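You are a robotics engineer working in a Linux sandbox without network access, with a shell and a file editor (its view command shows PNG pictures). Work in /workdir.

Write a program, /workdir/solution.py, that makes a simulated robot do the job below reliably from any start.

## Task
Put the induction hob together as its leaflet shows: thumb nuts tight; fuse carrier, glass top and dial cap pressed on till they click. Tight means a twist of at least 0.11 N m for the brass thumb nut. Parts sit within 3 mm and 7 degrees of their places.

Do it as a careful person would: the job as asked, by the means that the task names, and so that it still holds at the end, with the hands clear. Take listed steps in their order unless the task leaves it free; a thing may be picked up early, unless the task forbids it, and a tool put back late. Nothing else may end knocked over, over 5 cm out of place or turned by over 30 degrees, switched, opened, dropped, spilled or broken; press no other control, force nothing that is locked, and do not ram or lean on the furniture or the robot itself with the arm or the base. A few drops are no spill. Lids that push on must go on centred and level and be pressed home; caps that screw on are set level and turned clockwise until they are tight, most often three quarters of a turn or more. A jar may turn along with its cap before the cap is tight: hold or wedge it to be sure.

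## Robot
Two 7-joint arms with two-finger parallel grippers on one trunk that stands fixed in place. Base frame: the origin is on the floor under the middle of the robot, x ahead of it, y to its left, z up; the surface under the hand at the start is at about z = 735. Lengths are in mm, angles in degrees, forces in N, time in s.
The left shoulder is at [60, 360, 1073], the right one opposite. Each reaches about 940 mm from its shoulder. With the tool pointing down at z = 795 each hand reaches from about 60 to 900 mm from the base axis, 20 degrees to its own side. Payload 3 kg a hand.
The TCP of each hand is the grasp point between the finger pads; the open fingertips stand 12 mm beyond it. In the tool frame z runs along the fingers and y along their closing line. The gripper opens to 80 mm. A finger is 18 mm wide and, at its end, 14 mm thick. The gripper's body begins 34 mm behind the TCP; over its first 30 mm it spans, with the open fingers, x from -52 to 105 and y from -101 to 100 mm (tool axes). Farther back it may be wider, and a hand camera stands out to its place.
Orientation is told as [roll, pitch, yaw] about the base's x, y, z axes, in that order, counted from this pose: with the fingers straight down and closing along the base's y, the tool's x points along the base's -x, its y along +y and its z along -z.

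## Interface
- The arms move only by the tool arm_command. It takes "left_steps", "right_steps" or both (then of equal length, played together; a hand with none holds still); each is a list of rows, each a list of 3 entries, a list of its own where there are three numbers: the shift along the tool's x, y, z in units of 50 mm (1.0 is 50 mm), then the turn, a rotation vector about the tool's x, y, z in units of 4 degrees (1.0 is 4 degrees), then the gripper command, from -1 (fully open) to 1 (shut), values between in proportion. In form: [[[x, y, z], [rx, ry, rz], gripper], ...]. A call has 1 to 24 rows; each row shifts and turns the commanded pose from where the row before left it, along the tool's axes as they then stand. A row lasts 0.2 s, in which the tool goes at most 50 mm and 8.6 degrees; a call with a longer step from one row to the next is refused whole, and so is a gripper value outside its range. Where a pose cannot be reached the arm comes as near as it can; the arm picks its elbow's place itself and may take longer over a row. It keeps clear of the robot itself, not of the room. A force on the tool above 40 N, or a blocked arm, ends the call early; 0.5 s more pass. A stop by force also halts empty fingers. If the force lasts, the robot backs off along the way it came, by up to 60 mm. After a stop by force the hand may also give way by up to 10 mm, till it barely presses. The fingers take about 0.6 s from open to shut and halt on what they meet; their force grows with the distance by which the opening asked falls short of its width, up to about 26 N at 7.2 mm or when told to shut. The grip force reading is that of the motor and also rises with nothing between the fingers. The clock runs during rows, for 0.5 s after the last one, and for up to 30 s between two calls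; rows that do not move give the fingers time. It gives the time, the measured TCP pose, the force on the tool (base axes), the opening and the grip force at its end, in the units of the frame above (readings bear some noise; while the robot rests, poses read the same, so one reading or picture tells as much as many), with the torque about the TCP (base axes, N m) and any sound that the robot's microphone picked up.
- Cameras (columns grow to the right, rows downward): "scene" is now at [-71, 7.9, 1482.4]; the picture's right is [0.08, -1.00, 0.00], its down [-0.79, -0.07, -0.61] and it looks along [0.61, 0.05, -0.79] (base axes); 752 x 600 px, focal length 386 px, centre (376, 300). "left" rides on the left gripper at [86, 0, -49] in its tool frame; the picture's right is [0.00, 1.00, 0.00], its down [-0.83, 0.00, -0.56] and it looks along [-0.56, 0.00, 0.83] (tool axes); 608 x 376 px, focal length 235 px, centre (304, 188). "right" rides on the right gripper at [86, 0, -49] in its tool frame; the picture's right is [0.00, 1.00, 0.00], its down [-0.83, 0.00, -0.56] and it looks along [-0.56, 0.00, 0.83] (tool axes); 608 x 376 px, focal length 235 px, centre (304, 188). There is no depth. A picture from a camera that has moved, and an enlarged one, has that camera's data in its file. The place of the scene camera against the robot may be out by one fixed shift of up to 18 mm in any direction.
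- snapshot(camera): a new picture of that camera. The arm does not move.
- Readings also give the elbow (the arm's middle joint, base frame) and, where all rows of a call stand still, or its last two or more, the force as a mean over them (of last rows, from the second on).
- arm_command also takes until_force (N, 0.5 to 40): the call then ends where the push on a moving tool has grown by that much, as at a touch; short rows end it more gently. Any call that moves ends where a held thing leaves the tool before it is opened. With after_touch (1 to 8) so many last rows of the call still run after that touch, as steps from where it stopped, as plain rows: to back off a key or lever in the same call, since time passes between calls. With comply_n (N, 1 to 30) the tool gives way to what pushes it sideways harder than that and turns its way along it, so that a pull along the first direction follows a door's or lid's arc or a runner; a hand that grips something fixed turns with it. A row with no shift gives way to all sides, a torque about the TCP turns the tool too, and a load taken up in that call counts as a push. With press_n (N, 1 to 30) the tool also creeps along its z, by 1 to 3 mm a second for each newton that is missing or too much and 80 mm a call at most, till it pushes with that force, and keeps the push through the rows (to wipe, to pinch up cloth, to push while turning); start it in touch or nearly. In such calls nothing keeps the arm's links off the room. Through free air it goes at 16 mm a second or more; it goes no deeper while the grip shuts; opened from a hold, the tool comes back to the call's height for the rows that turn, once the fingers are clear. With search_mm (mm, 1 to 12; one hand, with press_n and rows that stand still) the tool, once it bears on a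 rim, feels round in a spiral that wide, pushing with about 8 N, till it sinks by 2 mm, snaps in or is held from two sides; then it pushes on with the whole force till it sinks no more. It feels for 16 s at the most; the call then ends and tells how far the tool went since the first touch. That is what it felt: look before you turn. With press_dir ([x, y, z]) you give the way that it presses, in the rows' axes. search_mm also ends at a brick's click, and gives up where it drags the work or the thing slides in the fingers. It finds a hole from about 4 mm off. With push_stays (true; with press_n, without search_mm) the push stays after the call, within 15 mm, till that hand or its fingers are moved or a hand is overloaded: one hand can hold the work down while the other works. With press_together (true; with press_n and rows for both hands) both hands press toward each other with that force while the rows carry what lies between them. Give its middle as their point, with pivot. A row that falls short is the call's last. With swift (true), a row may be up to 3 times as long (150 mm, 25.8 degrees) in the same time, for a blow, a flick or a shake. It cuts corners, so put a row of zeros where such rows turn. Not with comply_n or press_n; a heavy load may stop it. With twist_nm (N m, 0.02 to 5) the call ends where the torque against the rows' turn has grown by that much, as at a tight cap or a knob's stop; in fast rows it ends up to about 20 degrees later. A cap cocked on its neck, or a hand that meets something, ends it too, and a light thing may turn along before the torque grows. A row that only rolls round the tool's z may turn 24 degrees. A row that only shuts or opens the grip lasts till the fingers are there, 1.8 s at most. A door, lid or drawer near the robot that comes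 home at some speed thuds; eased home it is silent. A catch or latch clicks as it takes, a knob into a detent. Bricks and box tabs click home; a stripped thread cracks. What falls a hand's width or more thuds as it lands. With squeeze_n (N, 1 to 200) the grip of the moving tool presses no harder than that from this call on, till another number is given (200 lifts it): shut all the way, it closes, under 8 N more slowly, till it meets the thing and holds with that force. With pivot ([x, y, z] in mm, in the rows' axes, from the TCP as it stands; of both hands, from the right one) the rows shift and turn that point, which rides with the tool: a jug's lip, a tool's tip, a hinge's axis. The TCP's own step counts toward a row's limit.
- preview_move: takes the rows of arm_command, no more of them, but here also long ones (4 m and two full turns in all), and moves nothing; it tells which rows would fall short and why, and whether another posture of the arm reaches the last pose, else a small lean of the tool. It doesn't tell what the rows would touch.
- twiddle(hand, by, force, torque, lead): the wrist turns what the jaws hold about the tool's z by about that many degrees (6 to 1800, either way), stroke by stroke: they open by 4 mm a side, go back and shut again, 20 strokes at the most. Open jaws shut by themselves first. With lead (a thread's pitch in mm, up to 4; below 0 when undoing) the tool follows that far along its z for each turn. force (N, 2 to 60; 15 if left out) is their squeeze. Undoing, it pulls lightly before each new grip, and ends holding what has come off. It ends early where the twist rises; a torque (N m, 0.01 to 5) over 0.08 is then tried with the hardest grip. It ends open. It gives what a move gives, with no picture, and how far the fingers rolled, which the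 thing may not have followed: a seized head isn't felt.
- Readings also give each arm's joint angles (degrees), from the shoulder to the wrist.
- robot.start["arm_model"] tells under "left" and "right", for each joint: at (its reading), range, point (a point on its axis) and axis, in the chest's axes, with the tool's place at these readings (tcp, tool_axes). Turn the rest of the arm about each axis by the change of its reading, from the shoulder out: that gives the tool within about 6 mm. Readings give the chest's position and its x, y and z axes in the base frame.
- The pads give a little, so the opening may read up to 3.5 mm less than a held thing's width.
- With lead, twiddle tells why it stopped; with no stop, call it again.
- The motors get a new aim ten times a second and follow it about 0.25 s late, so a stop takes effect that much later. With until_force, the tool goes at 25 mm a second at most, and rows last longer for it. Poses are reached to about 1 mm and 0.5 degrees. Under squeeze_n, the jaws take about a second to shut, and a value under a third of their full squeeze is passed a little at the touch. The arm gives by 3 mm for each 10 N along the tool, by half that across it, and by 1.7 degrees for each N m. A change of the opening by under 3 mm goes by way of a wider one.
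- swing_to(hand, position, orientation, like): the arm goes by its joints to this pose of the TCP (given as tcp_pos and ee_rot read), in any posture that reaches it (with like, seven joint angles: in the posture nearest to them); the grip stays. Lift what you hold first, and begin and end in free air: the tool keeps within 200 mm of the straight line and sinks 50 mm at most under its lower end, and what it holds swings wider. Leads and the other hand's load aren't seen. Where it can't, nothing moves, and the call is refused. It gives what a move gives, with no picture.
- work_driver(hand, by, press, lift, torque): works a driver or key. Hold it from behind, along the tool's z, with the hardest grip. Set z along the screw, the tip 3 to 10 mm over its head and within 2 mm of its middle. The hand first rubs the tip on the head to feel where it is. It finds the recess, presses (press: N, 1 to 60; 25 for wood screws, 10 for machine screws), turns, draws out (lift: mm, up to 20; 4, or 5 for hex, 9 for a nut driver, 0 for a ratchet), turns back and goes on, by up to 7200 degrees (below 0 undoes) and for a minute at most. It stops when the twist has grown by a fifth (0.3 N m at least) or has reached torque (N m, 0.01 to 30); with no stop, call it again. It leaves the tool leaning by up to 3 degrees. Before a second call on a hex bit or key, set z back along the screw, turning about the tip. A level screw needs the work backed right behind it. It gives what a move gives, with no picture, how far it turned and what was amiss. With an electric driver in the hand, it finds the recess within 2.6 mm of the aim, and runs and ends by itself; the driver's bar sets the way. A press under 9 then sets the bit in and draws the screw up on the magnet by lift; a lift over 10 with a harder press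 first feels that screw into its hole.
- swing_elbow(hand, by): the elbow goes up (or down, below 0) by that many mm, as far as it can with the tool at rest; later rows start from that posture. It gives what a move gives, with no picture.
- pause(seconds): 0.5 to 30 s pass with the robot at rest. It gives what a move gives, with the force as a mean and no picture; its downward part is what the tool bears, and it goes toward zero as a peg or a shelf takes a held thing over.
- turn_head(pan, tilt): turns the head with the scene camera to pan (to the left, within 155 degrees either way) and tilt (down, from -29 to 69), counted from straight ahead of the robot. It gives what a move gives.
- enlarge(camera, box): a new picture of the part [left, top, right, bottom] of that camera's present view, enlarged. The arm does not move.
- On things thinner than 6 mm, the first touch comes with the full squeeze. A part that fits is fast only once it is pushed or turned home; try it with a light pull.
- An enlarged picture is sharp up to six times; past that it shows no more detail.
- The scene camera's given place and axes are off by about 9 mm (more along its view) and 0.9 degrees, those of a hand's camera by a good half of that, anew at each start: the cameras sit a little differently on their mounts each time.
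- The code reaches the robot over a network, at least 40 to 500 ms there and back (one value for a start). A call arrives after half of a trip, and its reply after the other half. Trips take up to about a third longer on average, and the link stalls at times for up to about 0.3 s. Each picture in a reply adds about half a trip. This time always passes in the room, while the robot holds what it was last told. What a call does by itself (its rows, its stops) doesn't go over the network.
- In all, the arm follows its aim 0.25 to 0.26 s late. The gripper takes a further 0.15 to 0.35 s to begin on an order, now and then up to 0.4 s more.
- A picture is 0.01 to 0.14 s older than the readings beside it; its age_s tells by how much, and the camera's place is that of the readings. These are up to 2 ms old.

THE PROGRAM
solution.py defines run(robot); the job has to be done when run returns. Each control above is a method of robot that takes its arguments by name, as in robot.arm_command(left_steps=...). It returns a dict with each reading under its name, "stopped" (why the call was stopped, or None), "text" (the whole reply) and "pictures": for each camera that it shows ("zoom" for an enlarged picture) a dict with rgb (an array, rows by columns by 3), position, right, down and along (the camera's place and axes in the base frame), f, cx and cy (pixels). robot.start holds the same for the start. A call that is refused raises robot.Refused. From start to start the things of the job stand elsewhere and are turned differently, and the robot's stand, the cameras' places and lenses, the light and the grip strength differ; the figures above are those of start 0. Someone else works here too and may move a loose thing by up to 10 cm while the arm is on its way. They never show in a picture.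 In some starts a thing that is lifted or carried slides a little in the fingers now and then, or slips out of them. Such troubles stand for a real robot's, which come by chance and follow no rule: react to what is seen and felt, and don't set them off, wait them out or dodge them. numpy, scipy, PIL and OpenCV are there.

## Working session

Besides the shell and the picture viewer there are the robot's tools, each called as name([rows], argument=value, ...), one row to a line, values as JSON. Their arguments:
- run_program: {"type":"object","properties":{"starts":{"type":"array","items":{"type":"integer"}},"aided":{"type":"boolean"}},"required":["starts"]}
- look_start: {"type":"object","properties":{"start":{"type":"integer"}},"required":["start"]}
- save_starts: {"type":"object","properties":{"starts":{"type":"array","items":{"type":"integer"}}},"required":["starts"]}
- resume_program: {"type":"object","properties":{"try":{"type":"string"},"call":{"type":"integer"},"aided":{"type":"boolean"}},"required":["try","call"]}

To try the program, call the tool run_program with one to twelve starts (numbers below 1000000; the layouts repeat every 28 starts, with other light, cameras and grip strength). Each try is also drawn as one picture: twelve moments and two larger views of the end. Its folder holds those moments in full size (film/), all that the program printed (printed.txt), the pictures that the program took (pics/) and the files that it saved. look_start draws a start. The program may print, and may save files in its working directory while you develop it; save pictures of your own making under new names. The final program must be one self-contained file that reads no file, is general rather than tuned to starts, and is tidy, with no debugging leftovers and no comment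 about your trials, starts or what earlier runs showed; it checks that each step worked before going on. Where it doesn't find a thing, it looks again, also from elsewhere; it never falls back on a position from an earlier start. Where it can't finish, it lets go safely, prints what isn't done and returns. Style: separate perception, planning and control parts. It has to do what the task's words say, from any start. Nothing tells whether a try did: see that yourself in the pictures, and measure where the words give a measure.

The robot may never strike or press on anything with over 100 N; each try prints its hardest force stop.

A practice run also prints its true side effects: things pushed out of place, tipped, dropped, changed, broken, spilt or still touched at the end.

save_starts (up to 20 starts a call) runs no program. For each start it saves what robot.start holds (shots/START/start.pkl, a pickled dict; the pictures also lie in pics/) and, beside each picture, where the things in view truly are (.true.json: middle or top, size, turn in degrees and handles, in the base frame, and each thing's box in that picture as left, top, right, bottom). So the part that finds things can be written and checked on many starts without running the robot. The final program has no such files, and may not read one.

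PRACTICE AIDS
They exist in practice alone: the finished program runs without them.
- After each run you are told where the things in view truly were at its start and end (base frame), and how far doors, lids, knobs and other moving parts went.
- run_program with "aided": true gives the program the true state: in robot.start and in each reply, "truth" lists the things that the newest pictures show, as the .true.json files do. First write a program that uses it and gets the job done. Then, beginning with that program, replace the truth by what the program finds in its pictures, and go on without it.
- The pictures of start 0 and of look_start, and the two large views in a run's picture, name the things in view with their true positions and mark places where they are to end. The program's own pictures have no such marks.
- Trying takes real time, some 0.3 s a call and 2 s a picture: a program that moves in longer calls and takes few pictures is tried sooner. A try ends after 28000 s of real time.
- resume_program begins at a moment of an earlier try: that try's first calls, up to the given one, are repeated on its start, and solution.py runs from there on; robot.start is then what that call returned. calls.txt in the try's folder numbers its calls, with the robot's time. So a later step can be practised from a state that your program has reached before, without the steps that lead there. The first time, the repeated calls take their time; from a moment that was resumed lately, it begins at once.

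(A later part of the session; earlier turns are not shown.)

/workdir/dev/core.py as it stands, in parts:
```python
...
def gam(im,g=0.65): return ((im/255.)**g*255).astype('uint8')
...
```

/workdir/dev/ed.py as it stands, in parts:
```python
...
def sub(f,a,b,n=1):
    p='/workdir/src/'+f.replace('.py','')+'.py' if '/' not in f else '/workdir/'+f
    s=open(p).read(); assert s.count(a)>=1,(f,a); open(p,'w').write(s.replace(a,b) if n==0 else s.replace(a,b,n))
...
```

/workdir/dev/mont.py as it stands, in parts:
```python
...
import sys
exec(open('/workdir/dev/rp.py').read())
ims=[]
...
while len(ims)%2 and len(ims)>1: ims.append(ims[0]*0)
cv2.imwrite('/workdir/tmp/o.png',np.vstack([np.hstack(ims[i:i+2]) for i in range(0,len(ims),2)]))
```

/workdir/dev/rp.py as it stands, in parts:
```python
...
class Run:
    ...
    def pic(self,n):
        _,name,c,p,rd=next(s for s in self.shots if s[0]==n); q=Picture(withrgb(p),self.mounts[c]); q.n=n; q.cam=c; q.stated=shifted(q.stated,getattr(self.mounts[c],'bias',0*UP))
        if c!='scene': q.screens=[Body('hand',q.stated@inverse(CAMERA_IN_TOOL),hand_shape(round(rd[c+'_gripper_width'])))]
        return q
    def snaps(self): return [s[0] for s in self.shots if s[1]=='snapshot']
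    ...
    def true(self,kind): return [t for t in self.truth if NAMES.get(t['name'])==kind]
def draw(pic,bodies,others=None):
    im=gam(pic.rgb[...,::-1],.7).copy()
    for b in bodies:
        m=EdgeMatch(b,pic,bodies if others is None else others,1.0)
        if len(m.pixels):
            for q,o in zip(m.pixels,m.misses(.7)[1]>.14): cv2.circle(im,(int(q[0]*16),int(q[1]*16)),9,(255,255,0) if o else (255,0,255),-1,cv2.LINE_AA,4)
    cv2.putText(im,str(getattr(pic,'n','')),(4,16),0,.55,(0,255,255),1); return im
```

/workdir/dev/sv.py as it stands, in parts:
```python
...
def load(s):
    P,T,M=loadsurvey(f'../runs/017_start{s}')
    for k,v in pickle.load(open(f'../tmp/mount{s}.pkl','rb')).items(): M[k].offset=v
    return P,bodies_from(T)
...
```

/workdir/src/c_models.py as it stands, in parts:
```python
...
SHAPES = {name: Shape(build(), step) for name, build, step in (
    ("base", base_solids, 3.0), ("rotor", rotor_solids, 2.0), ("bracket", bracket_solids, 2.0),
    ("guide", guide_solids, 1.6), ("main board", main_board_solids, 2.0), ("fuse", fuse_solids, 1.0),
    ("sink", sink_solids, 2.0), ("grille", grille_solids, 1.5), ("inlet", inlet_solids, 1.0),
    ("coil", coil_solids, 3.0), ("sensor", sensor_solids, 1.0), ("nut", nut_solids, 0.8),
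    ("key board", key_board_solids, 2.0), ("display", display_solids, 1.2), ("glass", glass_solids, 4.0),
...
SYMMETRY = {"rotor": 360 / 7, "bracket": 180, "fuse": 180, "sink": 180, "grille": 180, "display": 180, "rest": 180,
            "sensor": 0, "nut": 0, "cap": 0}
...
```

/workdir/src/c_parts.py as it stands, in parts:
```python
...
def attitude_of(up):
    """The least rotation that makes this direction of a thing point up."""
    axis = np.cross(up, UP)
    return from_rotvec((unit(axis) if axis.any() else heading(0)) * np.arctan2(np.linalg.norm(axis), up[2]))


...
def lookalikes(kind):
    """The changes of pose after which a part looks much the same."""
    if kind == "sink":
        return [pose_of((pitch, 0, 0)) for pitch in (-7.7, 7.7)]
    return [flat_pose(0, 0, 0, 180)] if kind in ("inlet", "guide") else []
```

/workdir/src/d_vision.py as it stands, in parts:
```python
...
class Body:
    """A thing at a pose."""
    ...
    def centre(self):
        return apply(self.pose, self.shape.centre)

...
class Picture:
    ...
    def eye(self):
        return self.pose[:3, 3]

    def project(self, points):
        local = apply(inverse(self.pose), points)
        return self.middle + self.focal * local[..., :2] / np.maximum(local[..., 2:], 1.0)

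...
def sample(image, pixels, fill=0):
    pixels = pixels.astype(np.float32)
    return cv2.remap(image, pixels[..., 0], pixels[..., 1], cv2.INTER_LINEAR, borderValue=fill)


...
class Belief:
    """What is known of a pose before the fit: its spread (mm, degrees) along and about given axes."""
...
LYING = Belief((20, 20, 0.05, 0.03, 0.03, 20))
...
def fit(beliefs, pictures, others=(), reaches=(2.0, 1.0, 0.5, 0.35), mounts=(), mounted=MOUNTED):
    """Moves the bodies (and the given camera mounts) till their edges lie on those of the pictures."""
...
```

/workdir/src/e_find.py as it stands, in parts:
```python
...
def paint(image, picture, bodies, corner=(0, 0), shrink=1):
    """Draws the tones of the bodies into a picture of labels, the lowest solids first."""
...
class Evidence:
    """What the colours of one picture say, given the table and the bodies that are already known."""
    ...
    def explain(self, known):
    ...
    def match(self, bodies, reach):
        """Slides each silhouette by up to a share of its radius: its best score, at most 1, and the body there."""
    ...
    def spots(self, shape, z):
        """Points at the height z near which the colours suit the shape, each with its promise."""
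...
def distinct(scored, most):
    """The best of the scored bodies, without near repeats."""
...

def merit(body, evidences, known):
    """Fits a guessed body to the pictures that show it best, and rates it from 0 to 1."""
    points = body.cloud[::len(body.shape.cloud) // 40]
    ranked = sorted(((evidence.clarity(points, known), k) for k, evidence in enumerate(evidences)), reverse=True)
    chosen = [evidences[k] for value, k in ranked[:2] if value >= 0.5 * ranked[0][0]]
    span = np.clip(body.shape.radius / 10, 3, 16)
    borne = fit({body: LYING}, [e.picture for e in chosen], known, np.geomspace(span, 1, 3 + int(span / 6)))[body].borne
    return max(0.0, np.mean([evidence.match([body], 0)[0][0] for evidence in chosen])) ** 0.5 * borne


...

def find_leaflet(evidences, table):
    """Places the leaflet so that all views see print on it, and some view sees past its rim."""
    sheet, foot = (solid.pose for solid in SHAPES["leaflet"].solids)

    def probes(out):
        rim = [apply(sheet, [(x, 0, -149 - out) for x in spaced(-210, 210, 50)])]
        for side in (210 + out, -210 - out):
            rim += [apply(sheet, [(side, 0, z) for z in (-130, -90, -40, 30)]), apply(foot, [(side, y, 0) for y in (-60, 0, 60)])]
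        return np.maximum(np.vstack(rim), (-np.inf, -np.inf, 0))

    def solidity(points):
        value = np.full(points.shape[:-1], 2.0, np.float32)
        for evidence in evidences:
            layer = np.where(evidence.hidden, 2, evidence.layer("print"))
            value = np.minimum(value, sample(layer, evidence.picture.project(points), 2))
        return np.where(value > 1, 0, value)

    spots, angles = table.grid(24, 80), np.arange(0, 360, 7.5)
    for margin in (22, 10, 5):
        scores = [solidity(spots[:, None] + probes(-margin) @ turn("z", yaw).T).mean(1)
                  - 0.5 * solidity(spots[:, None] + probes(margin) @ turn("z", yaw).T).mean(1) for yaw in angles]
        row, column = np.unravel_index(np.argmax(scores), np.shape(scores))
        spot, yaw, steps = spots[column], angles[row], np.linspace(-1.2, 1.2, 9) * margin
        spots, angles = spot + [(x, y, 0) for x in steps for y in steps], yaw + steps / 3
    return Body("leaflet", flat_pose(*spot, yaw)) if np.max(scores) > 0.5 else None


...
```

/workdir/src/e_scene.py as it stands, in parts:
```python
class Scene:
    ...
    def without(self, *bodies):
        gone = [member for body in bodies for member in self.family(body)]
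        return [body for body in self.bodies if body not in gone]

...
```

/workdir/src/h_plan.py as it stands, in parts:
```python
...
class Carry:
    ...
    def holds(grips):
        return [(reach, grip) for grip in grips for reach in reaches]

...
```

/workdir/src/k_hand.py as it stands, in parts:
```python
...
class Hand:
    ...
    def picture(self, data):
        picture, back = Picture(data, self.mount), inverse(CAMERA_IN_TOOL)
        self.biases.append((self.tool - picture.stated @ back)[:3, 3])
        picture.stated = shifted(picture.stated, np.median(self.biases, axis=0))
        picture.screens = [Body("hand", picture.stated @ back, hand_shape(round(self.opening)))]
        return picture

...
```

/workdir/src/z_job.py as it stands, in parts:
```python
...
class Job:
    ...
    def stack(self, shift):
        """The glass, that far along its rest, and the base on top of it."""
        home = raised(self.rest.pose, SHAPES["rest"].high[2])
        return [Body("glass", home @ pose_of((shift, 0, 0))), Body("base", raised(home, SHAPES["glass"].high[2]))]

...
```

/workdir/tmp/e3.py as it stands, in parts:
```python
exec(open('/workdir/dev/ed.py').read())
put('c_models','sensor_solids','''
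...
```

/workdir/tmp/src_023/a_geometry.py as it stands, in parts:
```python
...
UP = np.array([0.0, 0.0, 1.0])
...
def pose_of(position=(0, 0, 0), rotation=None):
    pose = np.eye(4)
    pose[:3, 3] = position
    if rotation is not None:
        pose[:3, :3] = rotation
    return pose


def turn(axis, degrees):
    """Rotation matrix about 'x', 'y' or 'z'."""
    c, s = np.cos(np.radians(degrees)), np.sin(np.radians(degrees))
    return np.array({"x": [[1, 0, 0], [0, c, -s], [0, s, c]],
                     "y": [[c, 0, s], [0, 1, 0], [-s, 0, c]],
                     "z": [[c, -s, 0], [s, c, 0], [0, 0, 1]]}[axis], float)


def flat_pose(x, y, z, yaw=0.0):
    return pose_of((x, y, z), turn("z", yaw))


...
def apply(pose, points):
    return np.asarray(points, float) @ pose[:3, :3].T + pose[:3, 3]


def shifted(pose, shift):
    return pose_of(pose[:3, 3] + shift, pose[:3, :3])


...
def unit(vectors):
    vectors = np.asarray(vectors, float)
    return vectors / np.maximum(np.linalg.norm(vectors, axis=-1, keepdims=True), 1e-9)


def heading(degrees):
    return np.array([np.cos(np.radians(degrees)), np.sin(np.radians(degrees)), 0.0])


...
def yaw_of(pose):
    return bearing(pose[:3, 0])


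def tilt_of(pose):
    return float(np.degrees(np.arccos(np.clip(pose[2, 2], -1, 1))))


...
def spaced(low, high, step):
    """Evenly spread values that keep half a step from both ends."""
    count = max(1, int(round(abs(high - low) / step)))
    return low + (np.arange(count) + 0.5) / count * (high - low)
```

```bash
cd /workdir && python3 - <<'E'
import json,glob,collections
c=collections.defaultdict(list)
for s in range(28):
    seen=set()
    for f in glob.glob(f'/workdir/shots/{s}/pics/*.true.json'):
        for t in json.load(open(f))['things']:
            if t['name'] not in seen: seen.add(t['name']); c[t['name']].append((s,t.get('centre') or t.get('top'),t.get('size')))
for k,v in c.items(): print(k,len(v),v[0][2], [(s,[round(x) for x in p]) for s,p,_ in v] if len(v)<20 else '')
E
```

```text
hob base 28 [292.0, 216.0, 52.0] 
hob fan rotor 28 [84.0, 86.0, 16.0] 
hob fan bracket 28 [126.0, 34.0, 12.0] 
air guide 28 [72.0, 18.0, 27.0] 
hob main board 28 [150.0, 70.0, 23.0] 
hob heat sink 28 [56.0, 34.0, 27.0] 
mains inlet 25 [33.0, 23.0, 20.0] 
vent grille 28 [12.0, 80.0, 24.0] 
hob coil 28 [196.0, 176.0, 17.0] 
green key board 28 [34.0, 170.0, 35.0] 
display module 27 [20.0, 38.0, 18.0] 
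red fuse carrier 28 [30.0, 12.0, 19.0] 
brass thumb nut 28 [18.0, 18.0, 12.0] 
hob glass top 17 [312.0, 236.0, 31.0] [(0, [458, 93, 778]), (2, [502, -320, 778]), (3, [502, -20, 778]), (4, [493, 33, 778]), (5, [511, 58, 778]), (6, [459, 93, 778]), (8, [540, 149, 778]), (9, [452, -70, 778]), (10, [500, 186, 778]), (14, [511, 129, 778]), (17, [451, 93, 778]), (18, [490, 108, 778]), (22, [492, 39, 778]), (23, [489, 116, 778]), (24, [475, 51, 778]), (25, [492, 181, 778]), (26, [511, 58, 778])]
hob dial cap 4 [32.0, 32.0, 16.0] [(0, [322, 223, 743]), (8, [469, 332, 743]), (9, [578, 104, 743]), (25, [414, 367, 743])]
heat sensor 24 [22.0, 22.0, 17.0] 
```

```bash
cd /workdir && cat src/d_vision.py
```

```text
# ======================================================================================
# Perception: pictures, and the fitting of shapes to their edges
# ======================================================================================

@dataclass(eq=False)
class Body:
    """A thing at a pose."""
    kind: str
    pose: np.ndarray
    shape: Shape = None
    borne: float = 1.0  # how well the last pictures bore that pose out

    def __post_init__(self):
        self.shape = self.shape or SHAPES[self.kind]

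    @property
    def centre(self):
        return apply(self.pose, self.shape.centre)

    @property
    def cloud(self):
        return apply(self.pose, self.shape.cloud)

    def hides(self, points, eye):
        back = inverse(self.pose)
        way, start = eye - points, self.centre - points
        share = np.clip((start * way).sum(1) / (way * way).sum(1), 0, 1)
        near = np.linalg.norm(start - share[:, None] * way, axis=1) < self.shape.radius
        hidden = np.zeros(len(points), bool)
        if near.any():
            hidden[near] = self.shape.hides(apply(back, points[near]), apply(back, eye))
        return hidden


@dataclass(eq=False)
class Mount:
    """How a camera really sits, against the place that its pictures state, and the table's colour as it sees it."""
    offset: np.ndarray = field(default_factory=lambda: np.eye(4))
    table: np.ndarray = None


class Picture:
    def __init__(self, data, mount, screens=()):
        """Screens are bodies that move with the camera and hide things from it: the fingers."""
        self.rgb = np.ascontiguousarray(data["rgb"])
        axes = Rotation.from_matrix(np.array([data["right"], data["down"], data["along"]]).T).as_matrix()
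        self.stated = pose_of(data["position"], axes)
        self.focal, self.middle = data["f"], np.array([data["cx"], data["cy"]]) - 0.5
        self.mount, self.screens = mount, list(screens)
        self._slopes = None

    @property
    def pose(self):
        return self.stated @ self.mount.offset

    @property
    def eye(self):
        return self.pose[:3, 3]

    def project(self, points):
        local = apply(inverse(self.pose), points)
        return self.middle + self.focal * local[..., :2] / np.maximum(local[..., 2:], 1.0)

    def on_plane(self, pixels, z):
        flat = (np.asarray(pixels, float) - self.middle) / self.focal
        rays = np.concatenate([flat, np.ones_like(flat[..., :1])], -1) @ self.pose[:3, :3].T
        return self.eye + rays * ((z - self.eye[2]) / np.minimum(rays[..., 2:], -1e-3))

    def holds(self, pixels, margin=2):
        size = np.array(self.rgb.shape[1::-1])
        return np.all((pixels > margin) & (pixels < size - 1 - margin), axis=-1)

    def shows(self, points, others=()):
        seen = self.holds(self.project(points))
        for body in itertools.chain(self.screens, others):
            seen[seen] = ~body.hides(points[seen], self.eye)
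        return seen

    @property
    def slopes(self):
        """Colour gradients along columns and rows, with the shadows lifted."""
        if self._slopes is None:
            smooth = cv2.GaussianBlur(np.sqrt(self.rgb.astype(np.float32) + 12) * 16, (0, 0), 0.8)
            self._slopes = [cv2.Scharr(smooth, cv2.CV_32F, dx, 1 - dx, scale=1 / 32) for dx in (1, 0)]
        return self._slopes


def sample(image, pixels, fill=0):
    pixels = pixels.astype(np.float32)
    return cv2.remap(image, pixels[..., 0], pixels[..., 1], cv2.INTER_LINEAR, borderValue=fill)


class EdgeMatch:
    """The visible edge points of a body in one picture, each with the picture's edges across it."""

    def __init__(self, body, picture, others, reach):
        self.body, self.picture = body, picture
        local, tangent, weight, owner = body.shape.outline(apply(inverse(body.pose), picture.eye))
        points = apply(body.pose, local)
        pixels = picture.project(points)
        along = picture.project(apply(body.pose, local + 0.1 * tangent)) - pixels
        self.whole = weight.sum()
        depth = apply(inverse(picture.pose), points)[:, 2]
        scale = np.maximum(depth, 1.0) / picture.focal
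        slant = np.linalg.norm(along, axis=1) * scale / 0.1
        seen = picture.shows(points, [b for b in others if b is not body]) & (slant > 0.25)
        self.local, self.pixels, self.scale, self.owner = local[seen], pixels[seen], scale[seen], owner[seen]
        self.weight = weight[seen] * np.minimum(slant[seen], 1.0)
        self.tangent = unit(along[seen])
        self.normal = self.tangent[:, ::-1] * (1, -1)
        self.offsets, self.strength = self._find(reach) if seen.any() else (np.zeros((0, 1)), np.zeros((0, 1)))

    def _find(self, reach):
        span = int(np.ceil(reach / np.median(self.scale))) + 3
        steps = np.arange(-span, span + 1.0)
        grid = self.pixels[:, None] + steps[:, None] * self.normal[:, None]
        gx, gy = (sum(sample(image, grid + t * self.tangent[:, None]) for t in (-1.5, 0, 1.5)) / 3
                  for image in self.picture.slopes)
        across, along = (np.sqrt(((gx * way[:, :1, None] + gy * way[:, 1:, None]) ** 2).mean(2))
                         for way in (self.normal, self.tangent))
        before, here, after = across[:, :-2], across[:, 1:-1], across[:, 2:]
        peak = (here >= before) & (here > after) & (here > 0.9) & (along[:, 1:-1] < 0.55 * here)
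        fine = 0.5 * (before - after) / np.minimum(before - 2 * here + after, -1e-6)
        return steps[1:-1] + np.where(peak, fine, 0), np.where(peak, here / (here + 4.0), 0)

    def misses(self, reach):
        """For each point: how far the likeliest edge is off (mm), and how much that counts."""
        moved = ((self.picture.project(apply(self.body.pose, self.local)) - self.pixels) * self.normal).sum(1)
        miss = (self.offsets - moved[:, None]) * self.scale[:, None]
        width = np.maximum(0.6 * reach, 0.9 * self.scale)[:, None]
        liking = self.strength * np.exp(-0.5 * (miss / width) ** 2)
        rows, best = np.arange(len(miss)), liking.argmax(1)
        return miss[rows, best], liking[rows, best]

    def jacobians(self):
        """Change of the misses with a small shift and turn of the body, and of the camera."""
        camera = self.picture.pose
        world = apply(self.body.pose, self.local)
        seen = apply(inverse(camera), world)
        by_seen = np.c_[self.normal, -(self.normal * seen[:, :2]).sum(1) / seen[:, 2]]
        by_world = by_seen @ camera[:3, :3].T
        return (np.c_[by_world, np.cross(world - self.body.pose[:3, 3], by_world)],
                -np.c_[by_seen, np.cross(seen, by_seen)])


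@dataclass
class Belief:
    """What is known of a pose before the fit: its spread (mm, degrees) along and about given axes."""
    spread: tuple
    axes: np.ndarray = field(default_factory=lambda: np.eye(3))

    @property
    def root(self):
        spread = np.array(self.spread, float) * np.repeat([1, np.pi / 180], 3)
        return np.kron(np.eye(2), self.axes.T) / spread[:, None]


LYING = Belief((20, 20, 0.05, 0.03, 0.03, 20))
NUDGED = Belief((4, 4, 0.02, 0.01, 0.01, 3))
SEATED = Belief((0.7, 0.7, 0.02, 0.01, 0.01, 0.5))
FIXED = Belief((0.01,) * 6)
MOUNTED = Belief((5, 5, 8, 0.6, 0.6, 0.6))


@dataclass
class Support:
    """How much of a body's outline is in view, and the share of that which the pictures bear out."""
    seen: float
    borne: float


def fit(beliefs, pictures, others=(), reaches=(2.0, 1.0, 0.5, 0.35), mounts=(), mounted=MOUNTED):
    """Moves the bodies (and the given camera mounts) till their edges lie on those of the pictures."""
    bodies = list(beliefs)
    slot = {item: slice(6 * k, 6 * k + 6) for k, item in enumerate([*bodies, *mounts])}
    first = {body: body.pose for body in bodies}
    others = [*bodies, *(b for b in others if b not in beliefs)]
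    for reach in reaches:
        matches = [EdgeMatch(b, p, others, 1.5 * reach) for b in bodies for p in pictures]
        for _ in range(4):
            normal, pull = np.zeros((6 * len(slot),) * 2), np.zeros(6 * len(slot))
            for match in matches:
                miss, liking = match.misses(reach)
                rows = np.zeros((len(miss), len(pull)))
                rows[:, slot[match.body]], by_camera = match.jacobians()
                if match.picture.mount in slot:
                    rows[:, slot[match.picture.mount]] = by_camera
                weight = liking * match.weight / (0.3 ** 2 + match.scale ** 2)
                normal += rows.T @ (rows * weight[:, None])
                pull += rows.T @ (weight * miss)
            for item, at in slot.items():
                now, then, root = ((item.pose, first[item], beliefs[item].root) if item in beliefs
                                   else (item.offset, np.eye(4), mounted.root))
                strayed = np.r_[now[:3, 3] - then[:3, 3], to_rotvec(now[:3, :3] @ then[:3, :3].T)]
                normal[at, at] += root.T @ root
                pull[at] -= root.T @ root @ strayed
                if item in beliefs and SYMMETRY.get(item.kind) == 0:
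                    normal[at, at][3:, 3:] += 1e8 * np.outer(now[:3, 2], now[:3, 2])
            step = np.linalg.solve(normal, pull)
            for item, at in slot.items():
                shift, rotation = step[at][:3], from_rotvec(step[at][3:])
                if item in beliefs:
                    item.pose = pose_of(item.pose[:3, 3] + shift, rotation @ item.pose[:3, :3])
                else:
                    item.offset = item.offset @ pose_of(shift, rotation)
    return {body: support([m for m in matches if m.body is body]) for body in bodies}


def support(matches):
    borne = sum((m.weight * (m.misses(0.7)[1] > 0.14)).sum() for m in matches)
    seen = sum(m.weight.sum() for m in matches)
    return Support(seen / max(sum(m.whole for m in matches), 1e-6), borne / max(seen, 1e-6))


def calibrate_on_fingers(picture):
    """A first estimate of a hand camera's mount, from where it sees the hand's own fingers."""
    fingers, picture.screens = picture.screens, []
    tried = []
    for start in itertools.product((-4, 4), (-4, 4), (-11, 0, 11)):
        picture.mount.offset = pose_of(start)
        result = fit({fingers[0]: FIXED}, [picture], reaches=(5, 2.5, 1), mounts=[picture.mount],
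                     mounted=Belief((5, 5, 8, 0.02, 0.02, 0.1)))
        tried.append((result[fingers[0]].borne, picture.mount.offset))
    picture.mount.offset, picture.screens = max(tried, key=lambda item: item[0])[1], fingers


def calibrate_on_glass(glass, base, pictures, others, mounts):
    """Fits the mounts together with the glass and the base, beginning with the ring, which can't be mistaken.

    Their heights stay as stated unless the pictures clearly say otherwise.
    """
    ring, stated = Body("ring", glass.pose), [glass.pose[2, 3], base.pose[2, 3]]
    fit({ring: Belief((20, 20, 0.02, 0.01, 0.01, 0.01))}, pictures, [], (24, 12, 6, 3), mounts)
    glass.pose = ring.pose
    fit(dict.fromkeys((glass, base), Belief((20, 20, 3, 0.1, 0.1, 5))), pictures, others, (8, 4, 2, 0.8), mounts)
    if abs(glass.pose[2, 3] - stated[0]) < 3:
        for body, z in zip((glass, base), stated):
            body.pose = flat_pose(*body.pose[:2, 3], z, yaw_of(body.pose))
        fit(dict.fromkeys((glass, base), Belief((5, 5, 0.005, 0.01, 0.01, 2))), pictures, others, (2, 1, 0.8), mounts)
```

```bash
cd /workdir && cat > tmp/a.py <<'E'
exec(open('/workdir/dev/rp.py').read())
import sys
ims=[]
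for run in [f'025_start{s}' for s in (40,43,45,46,47,48,49,50,51,52)]+[f'024_start{s}' for s in (28,34,35,36,37,39,41,42,44,31)]:
    R=Run(run); sc=R.scene; T=sc.table
    pics=[R.pic(n) for n in R.snaps() if n<60][2:10]
    xs,ys=np.meshgrid(np.arange(T.half[0]+20,-T.half[0]-20,-2.6),np.arange(T.half[1]+20,-T.half[1]-20,-2.6),indexing='ij')
    P=apply(T.pose,np.stack([xs,ys,0*xs+5],-1)); best=np.full(xs.shape,-9.); out=np.zeros(xs.shape+(3,),np.uint8)
    for p in pics:
        px=p.project(P); hid=cv2.dilate(paint(np.zeros(p.rgb.shape[:2],np.uint8),p,p.screens),np.ones((15,15)))
        q=unit(p.eye-P)[...,2]*(p.holds(px))*(sample(hid,px)==0); m=q>best; out[m]=sample(gam(p.rgb[...,::-1],.7),px)[m]; best[m]=q[m]
    im=np.zeros((270,380,3),np.uint8); h,w=min(270,out.shape[0]),min(380,out.shape[1]); im[:h,:w]=out[:h,:w]; cv2.putText(im,run[-2:],(4,16),0,.6,(0,0,255),2); ims.append(im)
cv2.imwrite('tmp/o.png',np.vstack([np.hstack(ims[i:i+4]) for i in range(0,20,4)]))
E
python3 tmp/a.py
```

```text
(no output)
```

View /workdir/tmp/o.png

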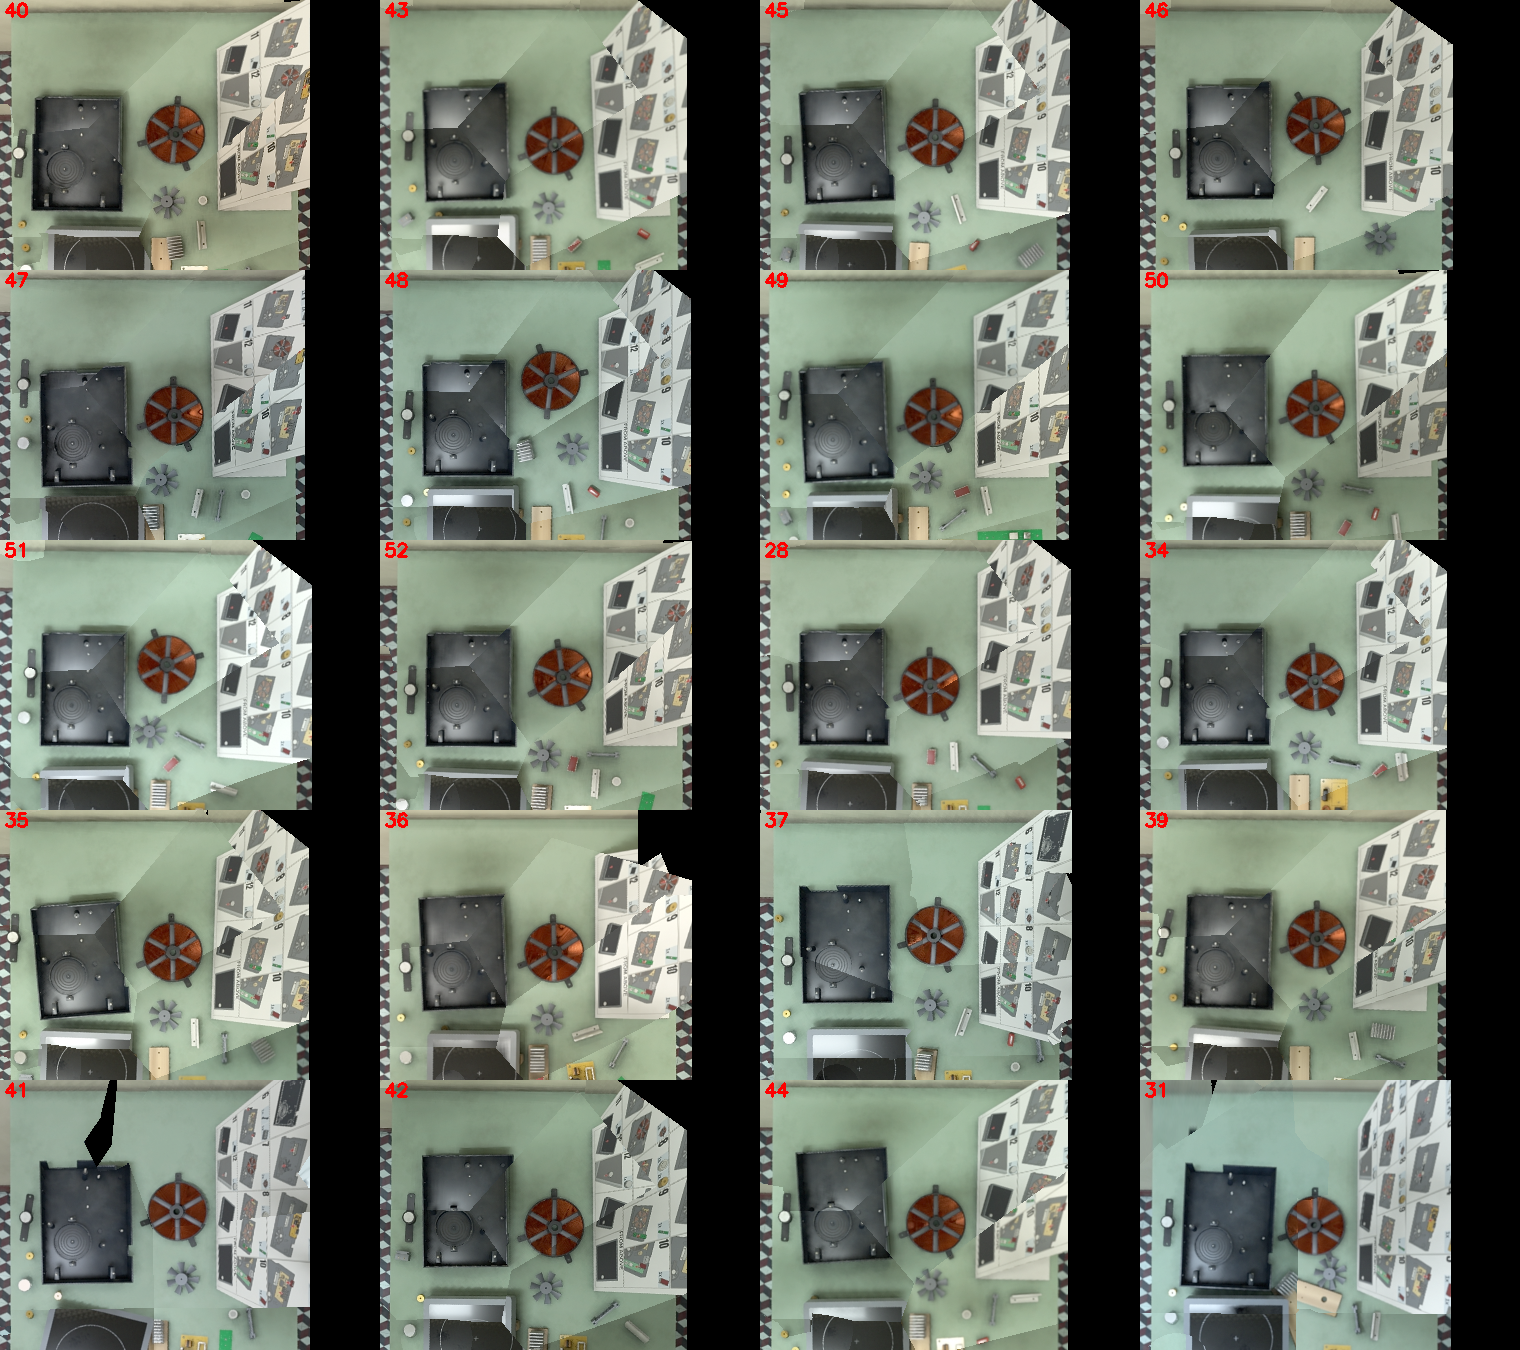

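```bash
cd /workdir && grep -h -B1 "find_again ->" runs/02[45]_start*/log.txt | grep -v "^--" | sed -E 's/ [0-9]+s\]/]/; s/ +recognise//; s/find_again ->//; s/vs truth/T/' | paste - - | awk '{$1="";print}' | cut -c1-150; grep -n "EARS\|^SYMMETRY" -A1 src/c_models.py | head -12
```

```text
 guide 1 views: guide 0.80 @825,49 [283] 824.5 48.9 735.0 0.0 0.0 -128.2 T [ 0.5 -0.1 0.5] yaw -0.2 tilt 0
 rotor 1 views: rotor 0.50 @733,-295 [300] 731.9 -295.3 735.0 0.0 0.0 37.6 T [0.7 1.3 0. ] yaw -0.1 tilt 0
 main board 1 views: main board 0.65 @491,-227 [454] 490.9 -227.0 735.0 0.0 0.0 173.5 T [-0.1 -0. 0.6] yaw 0.5 tilt 0
 nut 1 views: nut 0.75 @612,155 [751] 612.2 154.7 735.0 -0.0 0.0 0.0 T [ 0.2 -0.3 0. ] yaw 0.0 tilt 0
 base 1 views: base 0.65 @689,342 [265] 689.5 341.9 735.0 0.0 0.0 -136.2 T [-0.5 -0.1 0. ] yaw -0.2 tilt 0
 rotor 1 views: rotor 0.64 @682,166 [338] 680.8 166.1 735.0 0.0 0.0 20.0 T [0.8 0.4 0. ] yaw -0.2 tilt 0
 fuse 1 views: fuse 0.74 @746,400 [511] 750.9 391.2 741.0 -90.0 -0.0 29.3 T [ 0.2 -0.5 0. ] yaw -0.7 tilt 90
 base 1 views: base 0.64 @679,349 [200] 678.5 349.3 735.0 0.0 0.0 -132.6 T [-0.5 0.3 0. ] yaw 0.4 tilt 0
 coil 1 views: coil 0.59 @756,158 [568] 761.2 148.7 735.0 0.0 0.0 -133.9 T [-0.8 0.7 -0.5] yaw 0.1 tilt 0
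 fuse 1 views: fuse 0.77 @656,-286 [467] 664.3 -290.6 741.1 -90.0 -0.0 59.6 T [-1. 0.3 0.1] yaw -0.4 tilt 90
 coil 1 views: coil 0.64 @838,-255 [620] 834.2 -264.5 735.1 0.0 0.0 175.8 T [-0.1 0.1 -0.4] yaw -0.2 tilt 0
 bracket 1 views: bracket 0.71 @664,410 [157] 664.0 410.1 735.0 0.0 0.0 14.7 T [0. 0.1 0.1] yaw -0.3 tilt 0
 coil 1 views: coil 0.56 @714,206 [428] 707.6 213.9 735.0 0.0 0.0 55.6 T [-1. -0.1 -0.5] yaw -0.4 tilt 0
 sink 1 views: sink 0.70 @779,355 [470] 778.7 354.6 763.1 180.0 0.0 24.1 T [-0.3 -0.4 0.1] yaw 0.1 tilt 180
 sink 1 views: sink 0.38 @694,343 [531] 699.1 356.4 752.1 -90.0 0.0 160.6 T [0.4 0.2 0.1] yaw 0.6 tilt 90
 coil 1 views: coil 0.63 @702,303 [671] 708.0 294.2 735.1 0.0 0.0 -130.5 T [ 0.5 -0.1 -0.4] yaw -0.5 tilt 0
 sensor 1 views: sensor 0.43 @572,56 [619] 572.3 56.0 840.2 -0.0 -0.0 0.0 T [-2.7 1. -0.3] yaw 0.0 tilt 61
 sensor 1 views: sensor 0.45 @575,54 [630] 582.6 54.3 845.3 60.2 0.0 -90.0 T [-0.8 0.3 0.5] yaw 0.0 tilt 61
 inlet 1 views: inlet 0.68 @757,-396 [120] 756.9 -396.3 735.0 0.0 0.0 29.9 T [-0.1 -0.3 0.8] yaw -0.1 tilt 0
 rotor 1 views: rotor 0.53 @822,118 [208] 820.9 117.6 735.0 -0.0 0.0 8.9 T [ 1.9 -1.2 0. ] yaw -1.4 tilt 0
 coil 1 views: coil 0.61 @765,298 [585] 754.8 295.2 735.0 0.0 0.0 120.1 T [-1.1 -0.5 -0.5] yaw 0.1 tilt 0
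 inlet 1 views: inlet 0.68 @298,115 [492] 297.6 115.4 735.0 0.0 0.0 131.0 T [-0.4 -0.6 0.8] yaw 0.0 tilt 0
 nut 1 views: nut 0.57 @579,157 [708] 578.7 157.3 840.1 0.0 -0.0 -0.0 T [ 1.7 -0.7 4.1] yaw -0.0 tilt 0
 nut 1 views: nut 0.42 @731,233 [774] 735.5 236.9 744.0 90.0 0.0 -47.2 T [ 64.1 0.9 -83. ] yaw -0.2 tilt 14
 sensor 1 views: sensor 0.96 @795,-150 [622] 795.0 -150.0 735.0 0.0 0.0 0.0 T [-0. 0. 0.5] yaw 0.0 tilt 0
 main board 1 views: main board 0.77 @650,-145 [204] 649.9 -145.0 735.0 0.0 0.0 -137.0 T [-0.1 0. 0.6] yaw 0.0 tilt 0
 nut 1 views: nut 0.40 @491,-65 [560] 489.9 -59.4 809.9 90.0 0.0 7.3 T [ -6.4 -23.4 -32.1] yaw 0.3 tilt 0
 key board 1 views: key board 0.76 @812,-212 [618] 811.8 -211.9 735.0 0.0 0.0 50.5 T [-0.2 0.1 0.3] yaw -0.5 tilt 0
 sensor 1 views: sensor 0.94 @346,8 [218] 346.2 7.6 735.0 -0.0 0.0 -0.0 T [0.2 0.6 0.5] yaw -0.0 tilt 0
 sensor 1 views: sensor 0.65 @722,144 [830] 721.9 144.1 735.0 -0.0 0.0 0.0 T [-1.1 2.1 -0.5] yaw 0.0 tilt 61
 sensor 1 views: sensor 0.68 @429,-23 [247] 429.5 -22.8 735.0 -0.0 0.0 0.0 T [-0.5 0.2 0.5] yaw 0.0 tilt 0
 fuse 1 views: fuse 0.75 @697,301 [493] 697.2 301.1 735.0 0.0 0.0 83.0 T [0.2 0.1 0.6] yaw 0.0 tilt 0
 coil 1 views: coil 0.63 @846,303 [670] 835.6 305.4 735.0 0.0 0.0 92.4 T [-0.4 -0.3 -0.5] yaw 0.4 tilt 0
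 inlet 1 views: inlet 0.64 @793,-312 [516] 793.4 -312.0 735.0 0.0 0.0 -152.0 T [-0.6 -0. 0.8] yaw 0.0 tilt 0
3:EARS = (25.0, 180.0, -70.0)
4:STUDS = [COIL_AT + 92 * heading(angle)[:2] for angle in EARS]
5-
--
80:    for angle in EARS:
81-        solids += [box(76, 101, -8, 8, 0, 4, "dark", frame=flat_pose(0, 0, 0, angle)),
--
164:SYMMETRY = {"rotor": 360 / 7, "bracket": 180, "fuse": 180, "sink": 180, "grille": 180, "display": 180, "rest": 180,
165-            "sensor": 0, "nut": 0, "cap": 0}
```

```bash
cd /workdir && cat dev/ed.py | head -30; sed -n 1,118p src/a_geometry.py | grep -E "^def |^import|^from|^[A-Z_]+ =" ; python3 - <<'E'
exec(open('/workdir/dev/ed.py').read())
sub('d_vision','''NUDGED = Belief''','''PROPPED = Belief((20, 20, 20, 20, 20, 20))
NUDGED = Belief''')
sub('e_find','''def merit(body, evidences, known):''','''def merit(body, evidences, known, belief=LYING):''')
sub('e_find','''fit({body: LYING}, [e.picture for e in chosen]''','''fit({body: belief}, [e.picture for e in chosen]''')
sub('e_find','''def find_leaflet(''','''def crossing(evidences, points):
    """Where the lines of sight to a point in each of two pictures come nearest, and by how much they miss each other."""
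    eyes = np.array([evidence.picture.eye for evidence in evidences])
    ways = np.array(points) - eyes
    ends = eyes + np.linalg.lstsq(ways.T * (1, -1), eyes[1] - eyes[0], rcond=None)[0][:, None] * ways
    return ends.mean(0), np.linalg.norm(ends[0] - ends[1])


def all_attitudes(kind):
    """Rotations spread evenly over all that a thing can have."""
    heights = np.linspace(1, -1, 70)
    ups = [np.sqrt(1 - z * z) * heading(137.5 * k) + z * UP for k, z in enumerate(heights)]
    return [attitude_of(up).T @ turn("z", yaw) for up in ups for yaw in spaced(0, SYMMETRY.get(kind, 360), 20)]


def recognise_propped(kind, evidences, known, table):
    """Finds a part that has fallen on others, at any height and in any attitude, in two pictures: {body: merit}."""
    shape, rated = SHAPES[kind], []
    for evidence in evidences:
        evidence.explain(known)
    pairs = itertools.product(*(evidence.spots(shape, table.z + 60) for evidence in evidences))
    places = [(min(a, b), *crossing(evidences, (p, q))) for (a, p), (b, q) in pairs]
    places = [place for place in places if place[2] < 3 + 0.4 * shape.radius and -20 < place[1][2] - table.z < 170]
    for _, middle, _ in sorted(places, key=lambda place: -place[0])[:2]:
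        bodies = [Body(kind, pose_of(middle - rotation @ shape.centre, rotation)) for rotation in all_attitudes(kind)]
        scored = []
        for (a, one), (b, other) in zip(*(evidence.match(bodies, 0.4) for evidence in evidences)):
            one.pose = shifted(one.pose, crossing(evidences, (one.centre, other.centre))[0] - one.centre)
            scored.append((a + b, one))
        rated += [(merit(body, evidences, known, PROPPED), body) for body in distinct(scored, 12)]
    best = max(rated, key=lambda item: item[0], default=None)
    variants = [Body(kind, best[1].pose @ change) for change in [np.eye(4), *lookalikes(kind)]] if best else []
    return {body: merit(body, evidences, known, PROPPED) for body in variants}


def find_leaflet(''')
sub('c_parts','''    return [flat_pose(0, 0, 0, 180)] if kind in ("inlet", "guide") else []''','''    return [flat_pose(0, 0, 0, angle) for angle in {"inlet": [180], "guide": [180], "coil": range(60, 360, 60)}.get(kind, [])]''')
E
cat > dev/prop.py <<'E'
exec(open('/workdir/dev/rp.py').read())
import sys,time
def test(run,state,kind,pairs):
    R=Run(run,state); sc=R.scene; body=[b for b in sc.bodies if b.kind==kind and b not in sc.parents][0]; known=sc.without(body); ims=[]
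    T=[t for t in json.load(open(f'/workdir/runs/{run}/{state}'))['truth']]
    for ns in pairs:
        pics=[R.pic(n) for n in ns]; t0=time.time()
        ev=[Evidence(p,sc.table,known) for p in pics]
        f=recognise_propped(kind,ev,known,sc.table)
        b=max(f,key=f.get,default=None)
        print(run,ns,'base',round(np.linalg.norm(pics[0].eye-pics[1].eye)),[round(v,2) for v in f.values()],b and (b.centre.round(1),round(tilt_of(b.pose)),round(yaw_of(b.pose))),round(time.time()-t0,1),'s')
        ims.append(np.hstack([cv2.resize(draw(p,[b] if b else [],known),(608,376)) for p in pics]))
    return ims
if __name__=='__main__' and len(sys.argv)>1:
    run,state,kind=sys.argv[1:4]; ims=test(run,state,kind,[tuple(map(int,a.split(','))) for a in sys.argv[4:]])
    cv2.imwrite('/workdir/tmp/o.png',np.vstack(ims[:2]))
E
python3 - <<'E'
exec(open('/workdir/dev/rp.py').read())
for run,a,b in(('025_start48',476,493),('025_start50',714,731),('024_start44',615,632),('024_start42',528,532)):
    R=Run(run); print(run,[(s[0],s[1][0]) for s in R.shots if a<=s[0]<=b],sorted(os.path.basename(f) for f in glob.glob(f'/workdir/runs/{run}/s_[01]*')))
E
```

```text
import re
def sub(f,a,b,n=1):
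    p='/workdir/src/'+f.replace('.py','')+'.py' if '/' not in f else '/workdir/'+f
    s=open(p).read(); assert s.count(a)>=1,(f,a); open(p,'w').write(s.replace(a,b) if n==0 else s.replace(a,b,n))
def put(f,name,new):
    """replace def/class `name` (with its decorators; 'Class.method' for methods) by new text"""
    import ast
    p='/workdir/src/'+f.replace('.py','')+'.py'; s=open(p).read(); body=ast.parse(s).body
    for part in name.split('.'):
        node=next(x for x in body if getattr(x,'name',None)==part); body=node.body
    a=min([node.lineno]+[d.lineno for d in node.decorator_list])-1; L=s.split('\n'); b=node.end_lineno
    if not new:
        while b<len(L) and not L[b].strip(): b+=1
    open(p,'w').write('\n'.join(L[:a]+(new.strip('\n').split('\n') if new else [])+L[b:]))
import collections
import contextlib
import functools
import itertools
from dataclasses import dataclass, field, replace
import cv2
import numpy as np
from scipy import fft, ndimage
from scipy.spatial import ConvexHull
from scipy.spatial.transform import Rotation
UP = np.array([0.0, 0.0, 1.0])
TOOL_DOWN = np.diag([-1.0, 1.0, -1.0])
def pose_of(position=(0, 0, 0), rotation=None):
def turn(axis, degrees):
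def flat_pose(x, y, z, yaw=0.0):
def from_rotvec(radians):
def to_rotvec(rotation):
def inverse(pose):
def squared(pose):
def apply(pose, points):
def shifted(pose, shift):
def raised(pose, height):
def unit(vectors):
def heading(degrees):
def bearing(vector):
def yaw_of(pose):
def tilt_of(pose):
def wrap(degrees, period=360.0):
def distance(a, b):
def angle_between(a, b):
def blend(a, b, share):
def spaced(low, high, step):
025_start48 [(478, 's'), (479, 'e'), (481, 's'), (482, 'e'), (484, 's'), (485, 'e'), (487, 's'), (488, 'e'), (491, 's'), (492, 'e')] ['s_00guid.json', 's_01roto.json', 's_02brac.json', 's_03main.json', 's_04fuse.json', 's_05sink.json', 's_06gril.json', 's_07inle.json', 's_10nut.json']
025_start50 [(716, 's'), (717, 'e'), (719, 's'), (720, 'e'), (722, 's'), (723, 'e'), (725, 's'), (726, 'e'), (729, 's'), (730, 'e')] ['s_00guid.json', 's_01roto.json', 's_02brac.json', 's_03main.json', 's_04fuse.json', 's_05sink.json', 's_06gril.json', 's_07inle.json', 's_10nut.json', 's_11nut.json', 's_12nut.json', 's_13key .json', 's_14disp.json', 's_16cap.json']
024_start44 [(619, 's'), (621, 's'), (622, 'e'), (630, 's'), (632, 's')] ['s_01roto.json', 's_02brac.json', 's_03main.json', 's_04fuse.json', 's_05sink.json', 's_06gril.json', 's_07inle.json', 's_08coil.json', 's_10nut.json', 's_11nut.json', 's_12nut.json', 's_13key .json', 's_14disp.json', 's_16cap.json']
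024_start42 [(531, 's')] ['s_00guid.json', 's_01roto.json', 's_02brac.json', 's_03main.json', 's_04fuse.json', 's_05sink.json', 's_06gril.json', 's_07inle.json', 's_10nut.json', 's_11nut.json', 's_12nut.json', 's_13key .json', 's_14disp.json', 's_16cap.json']
```

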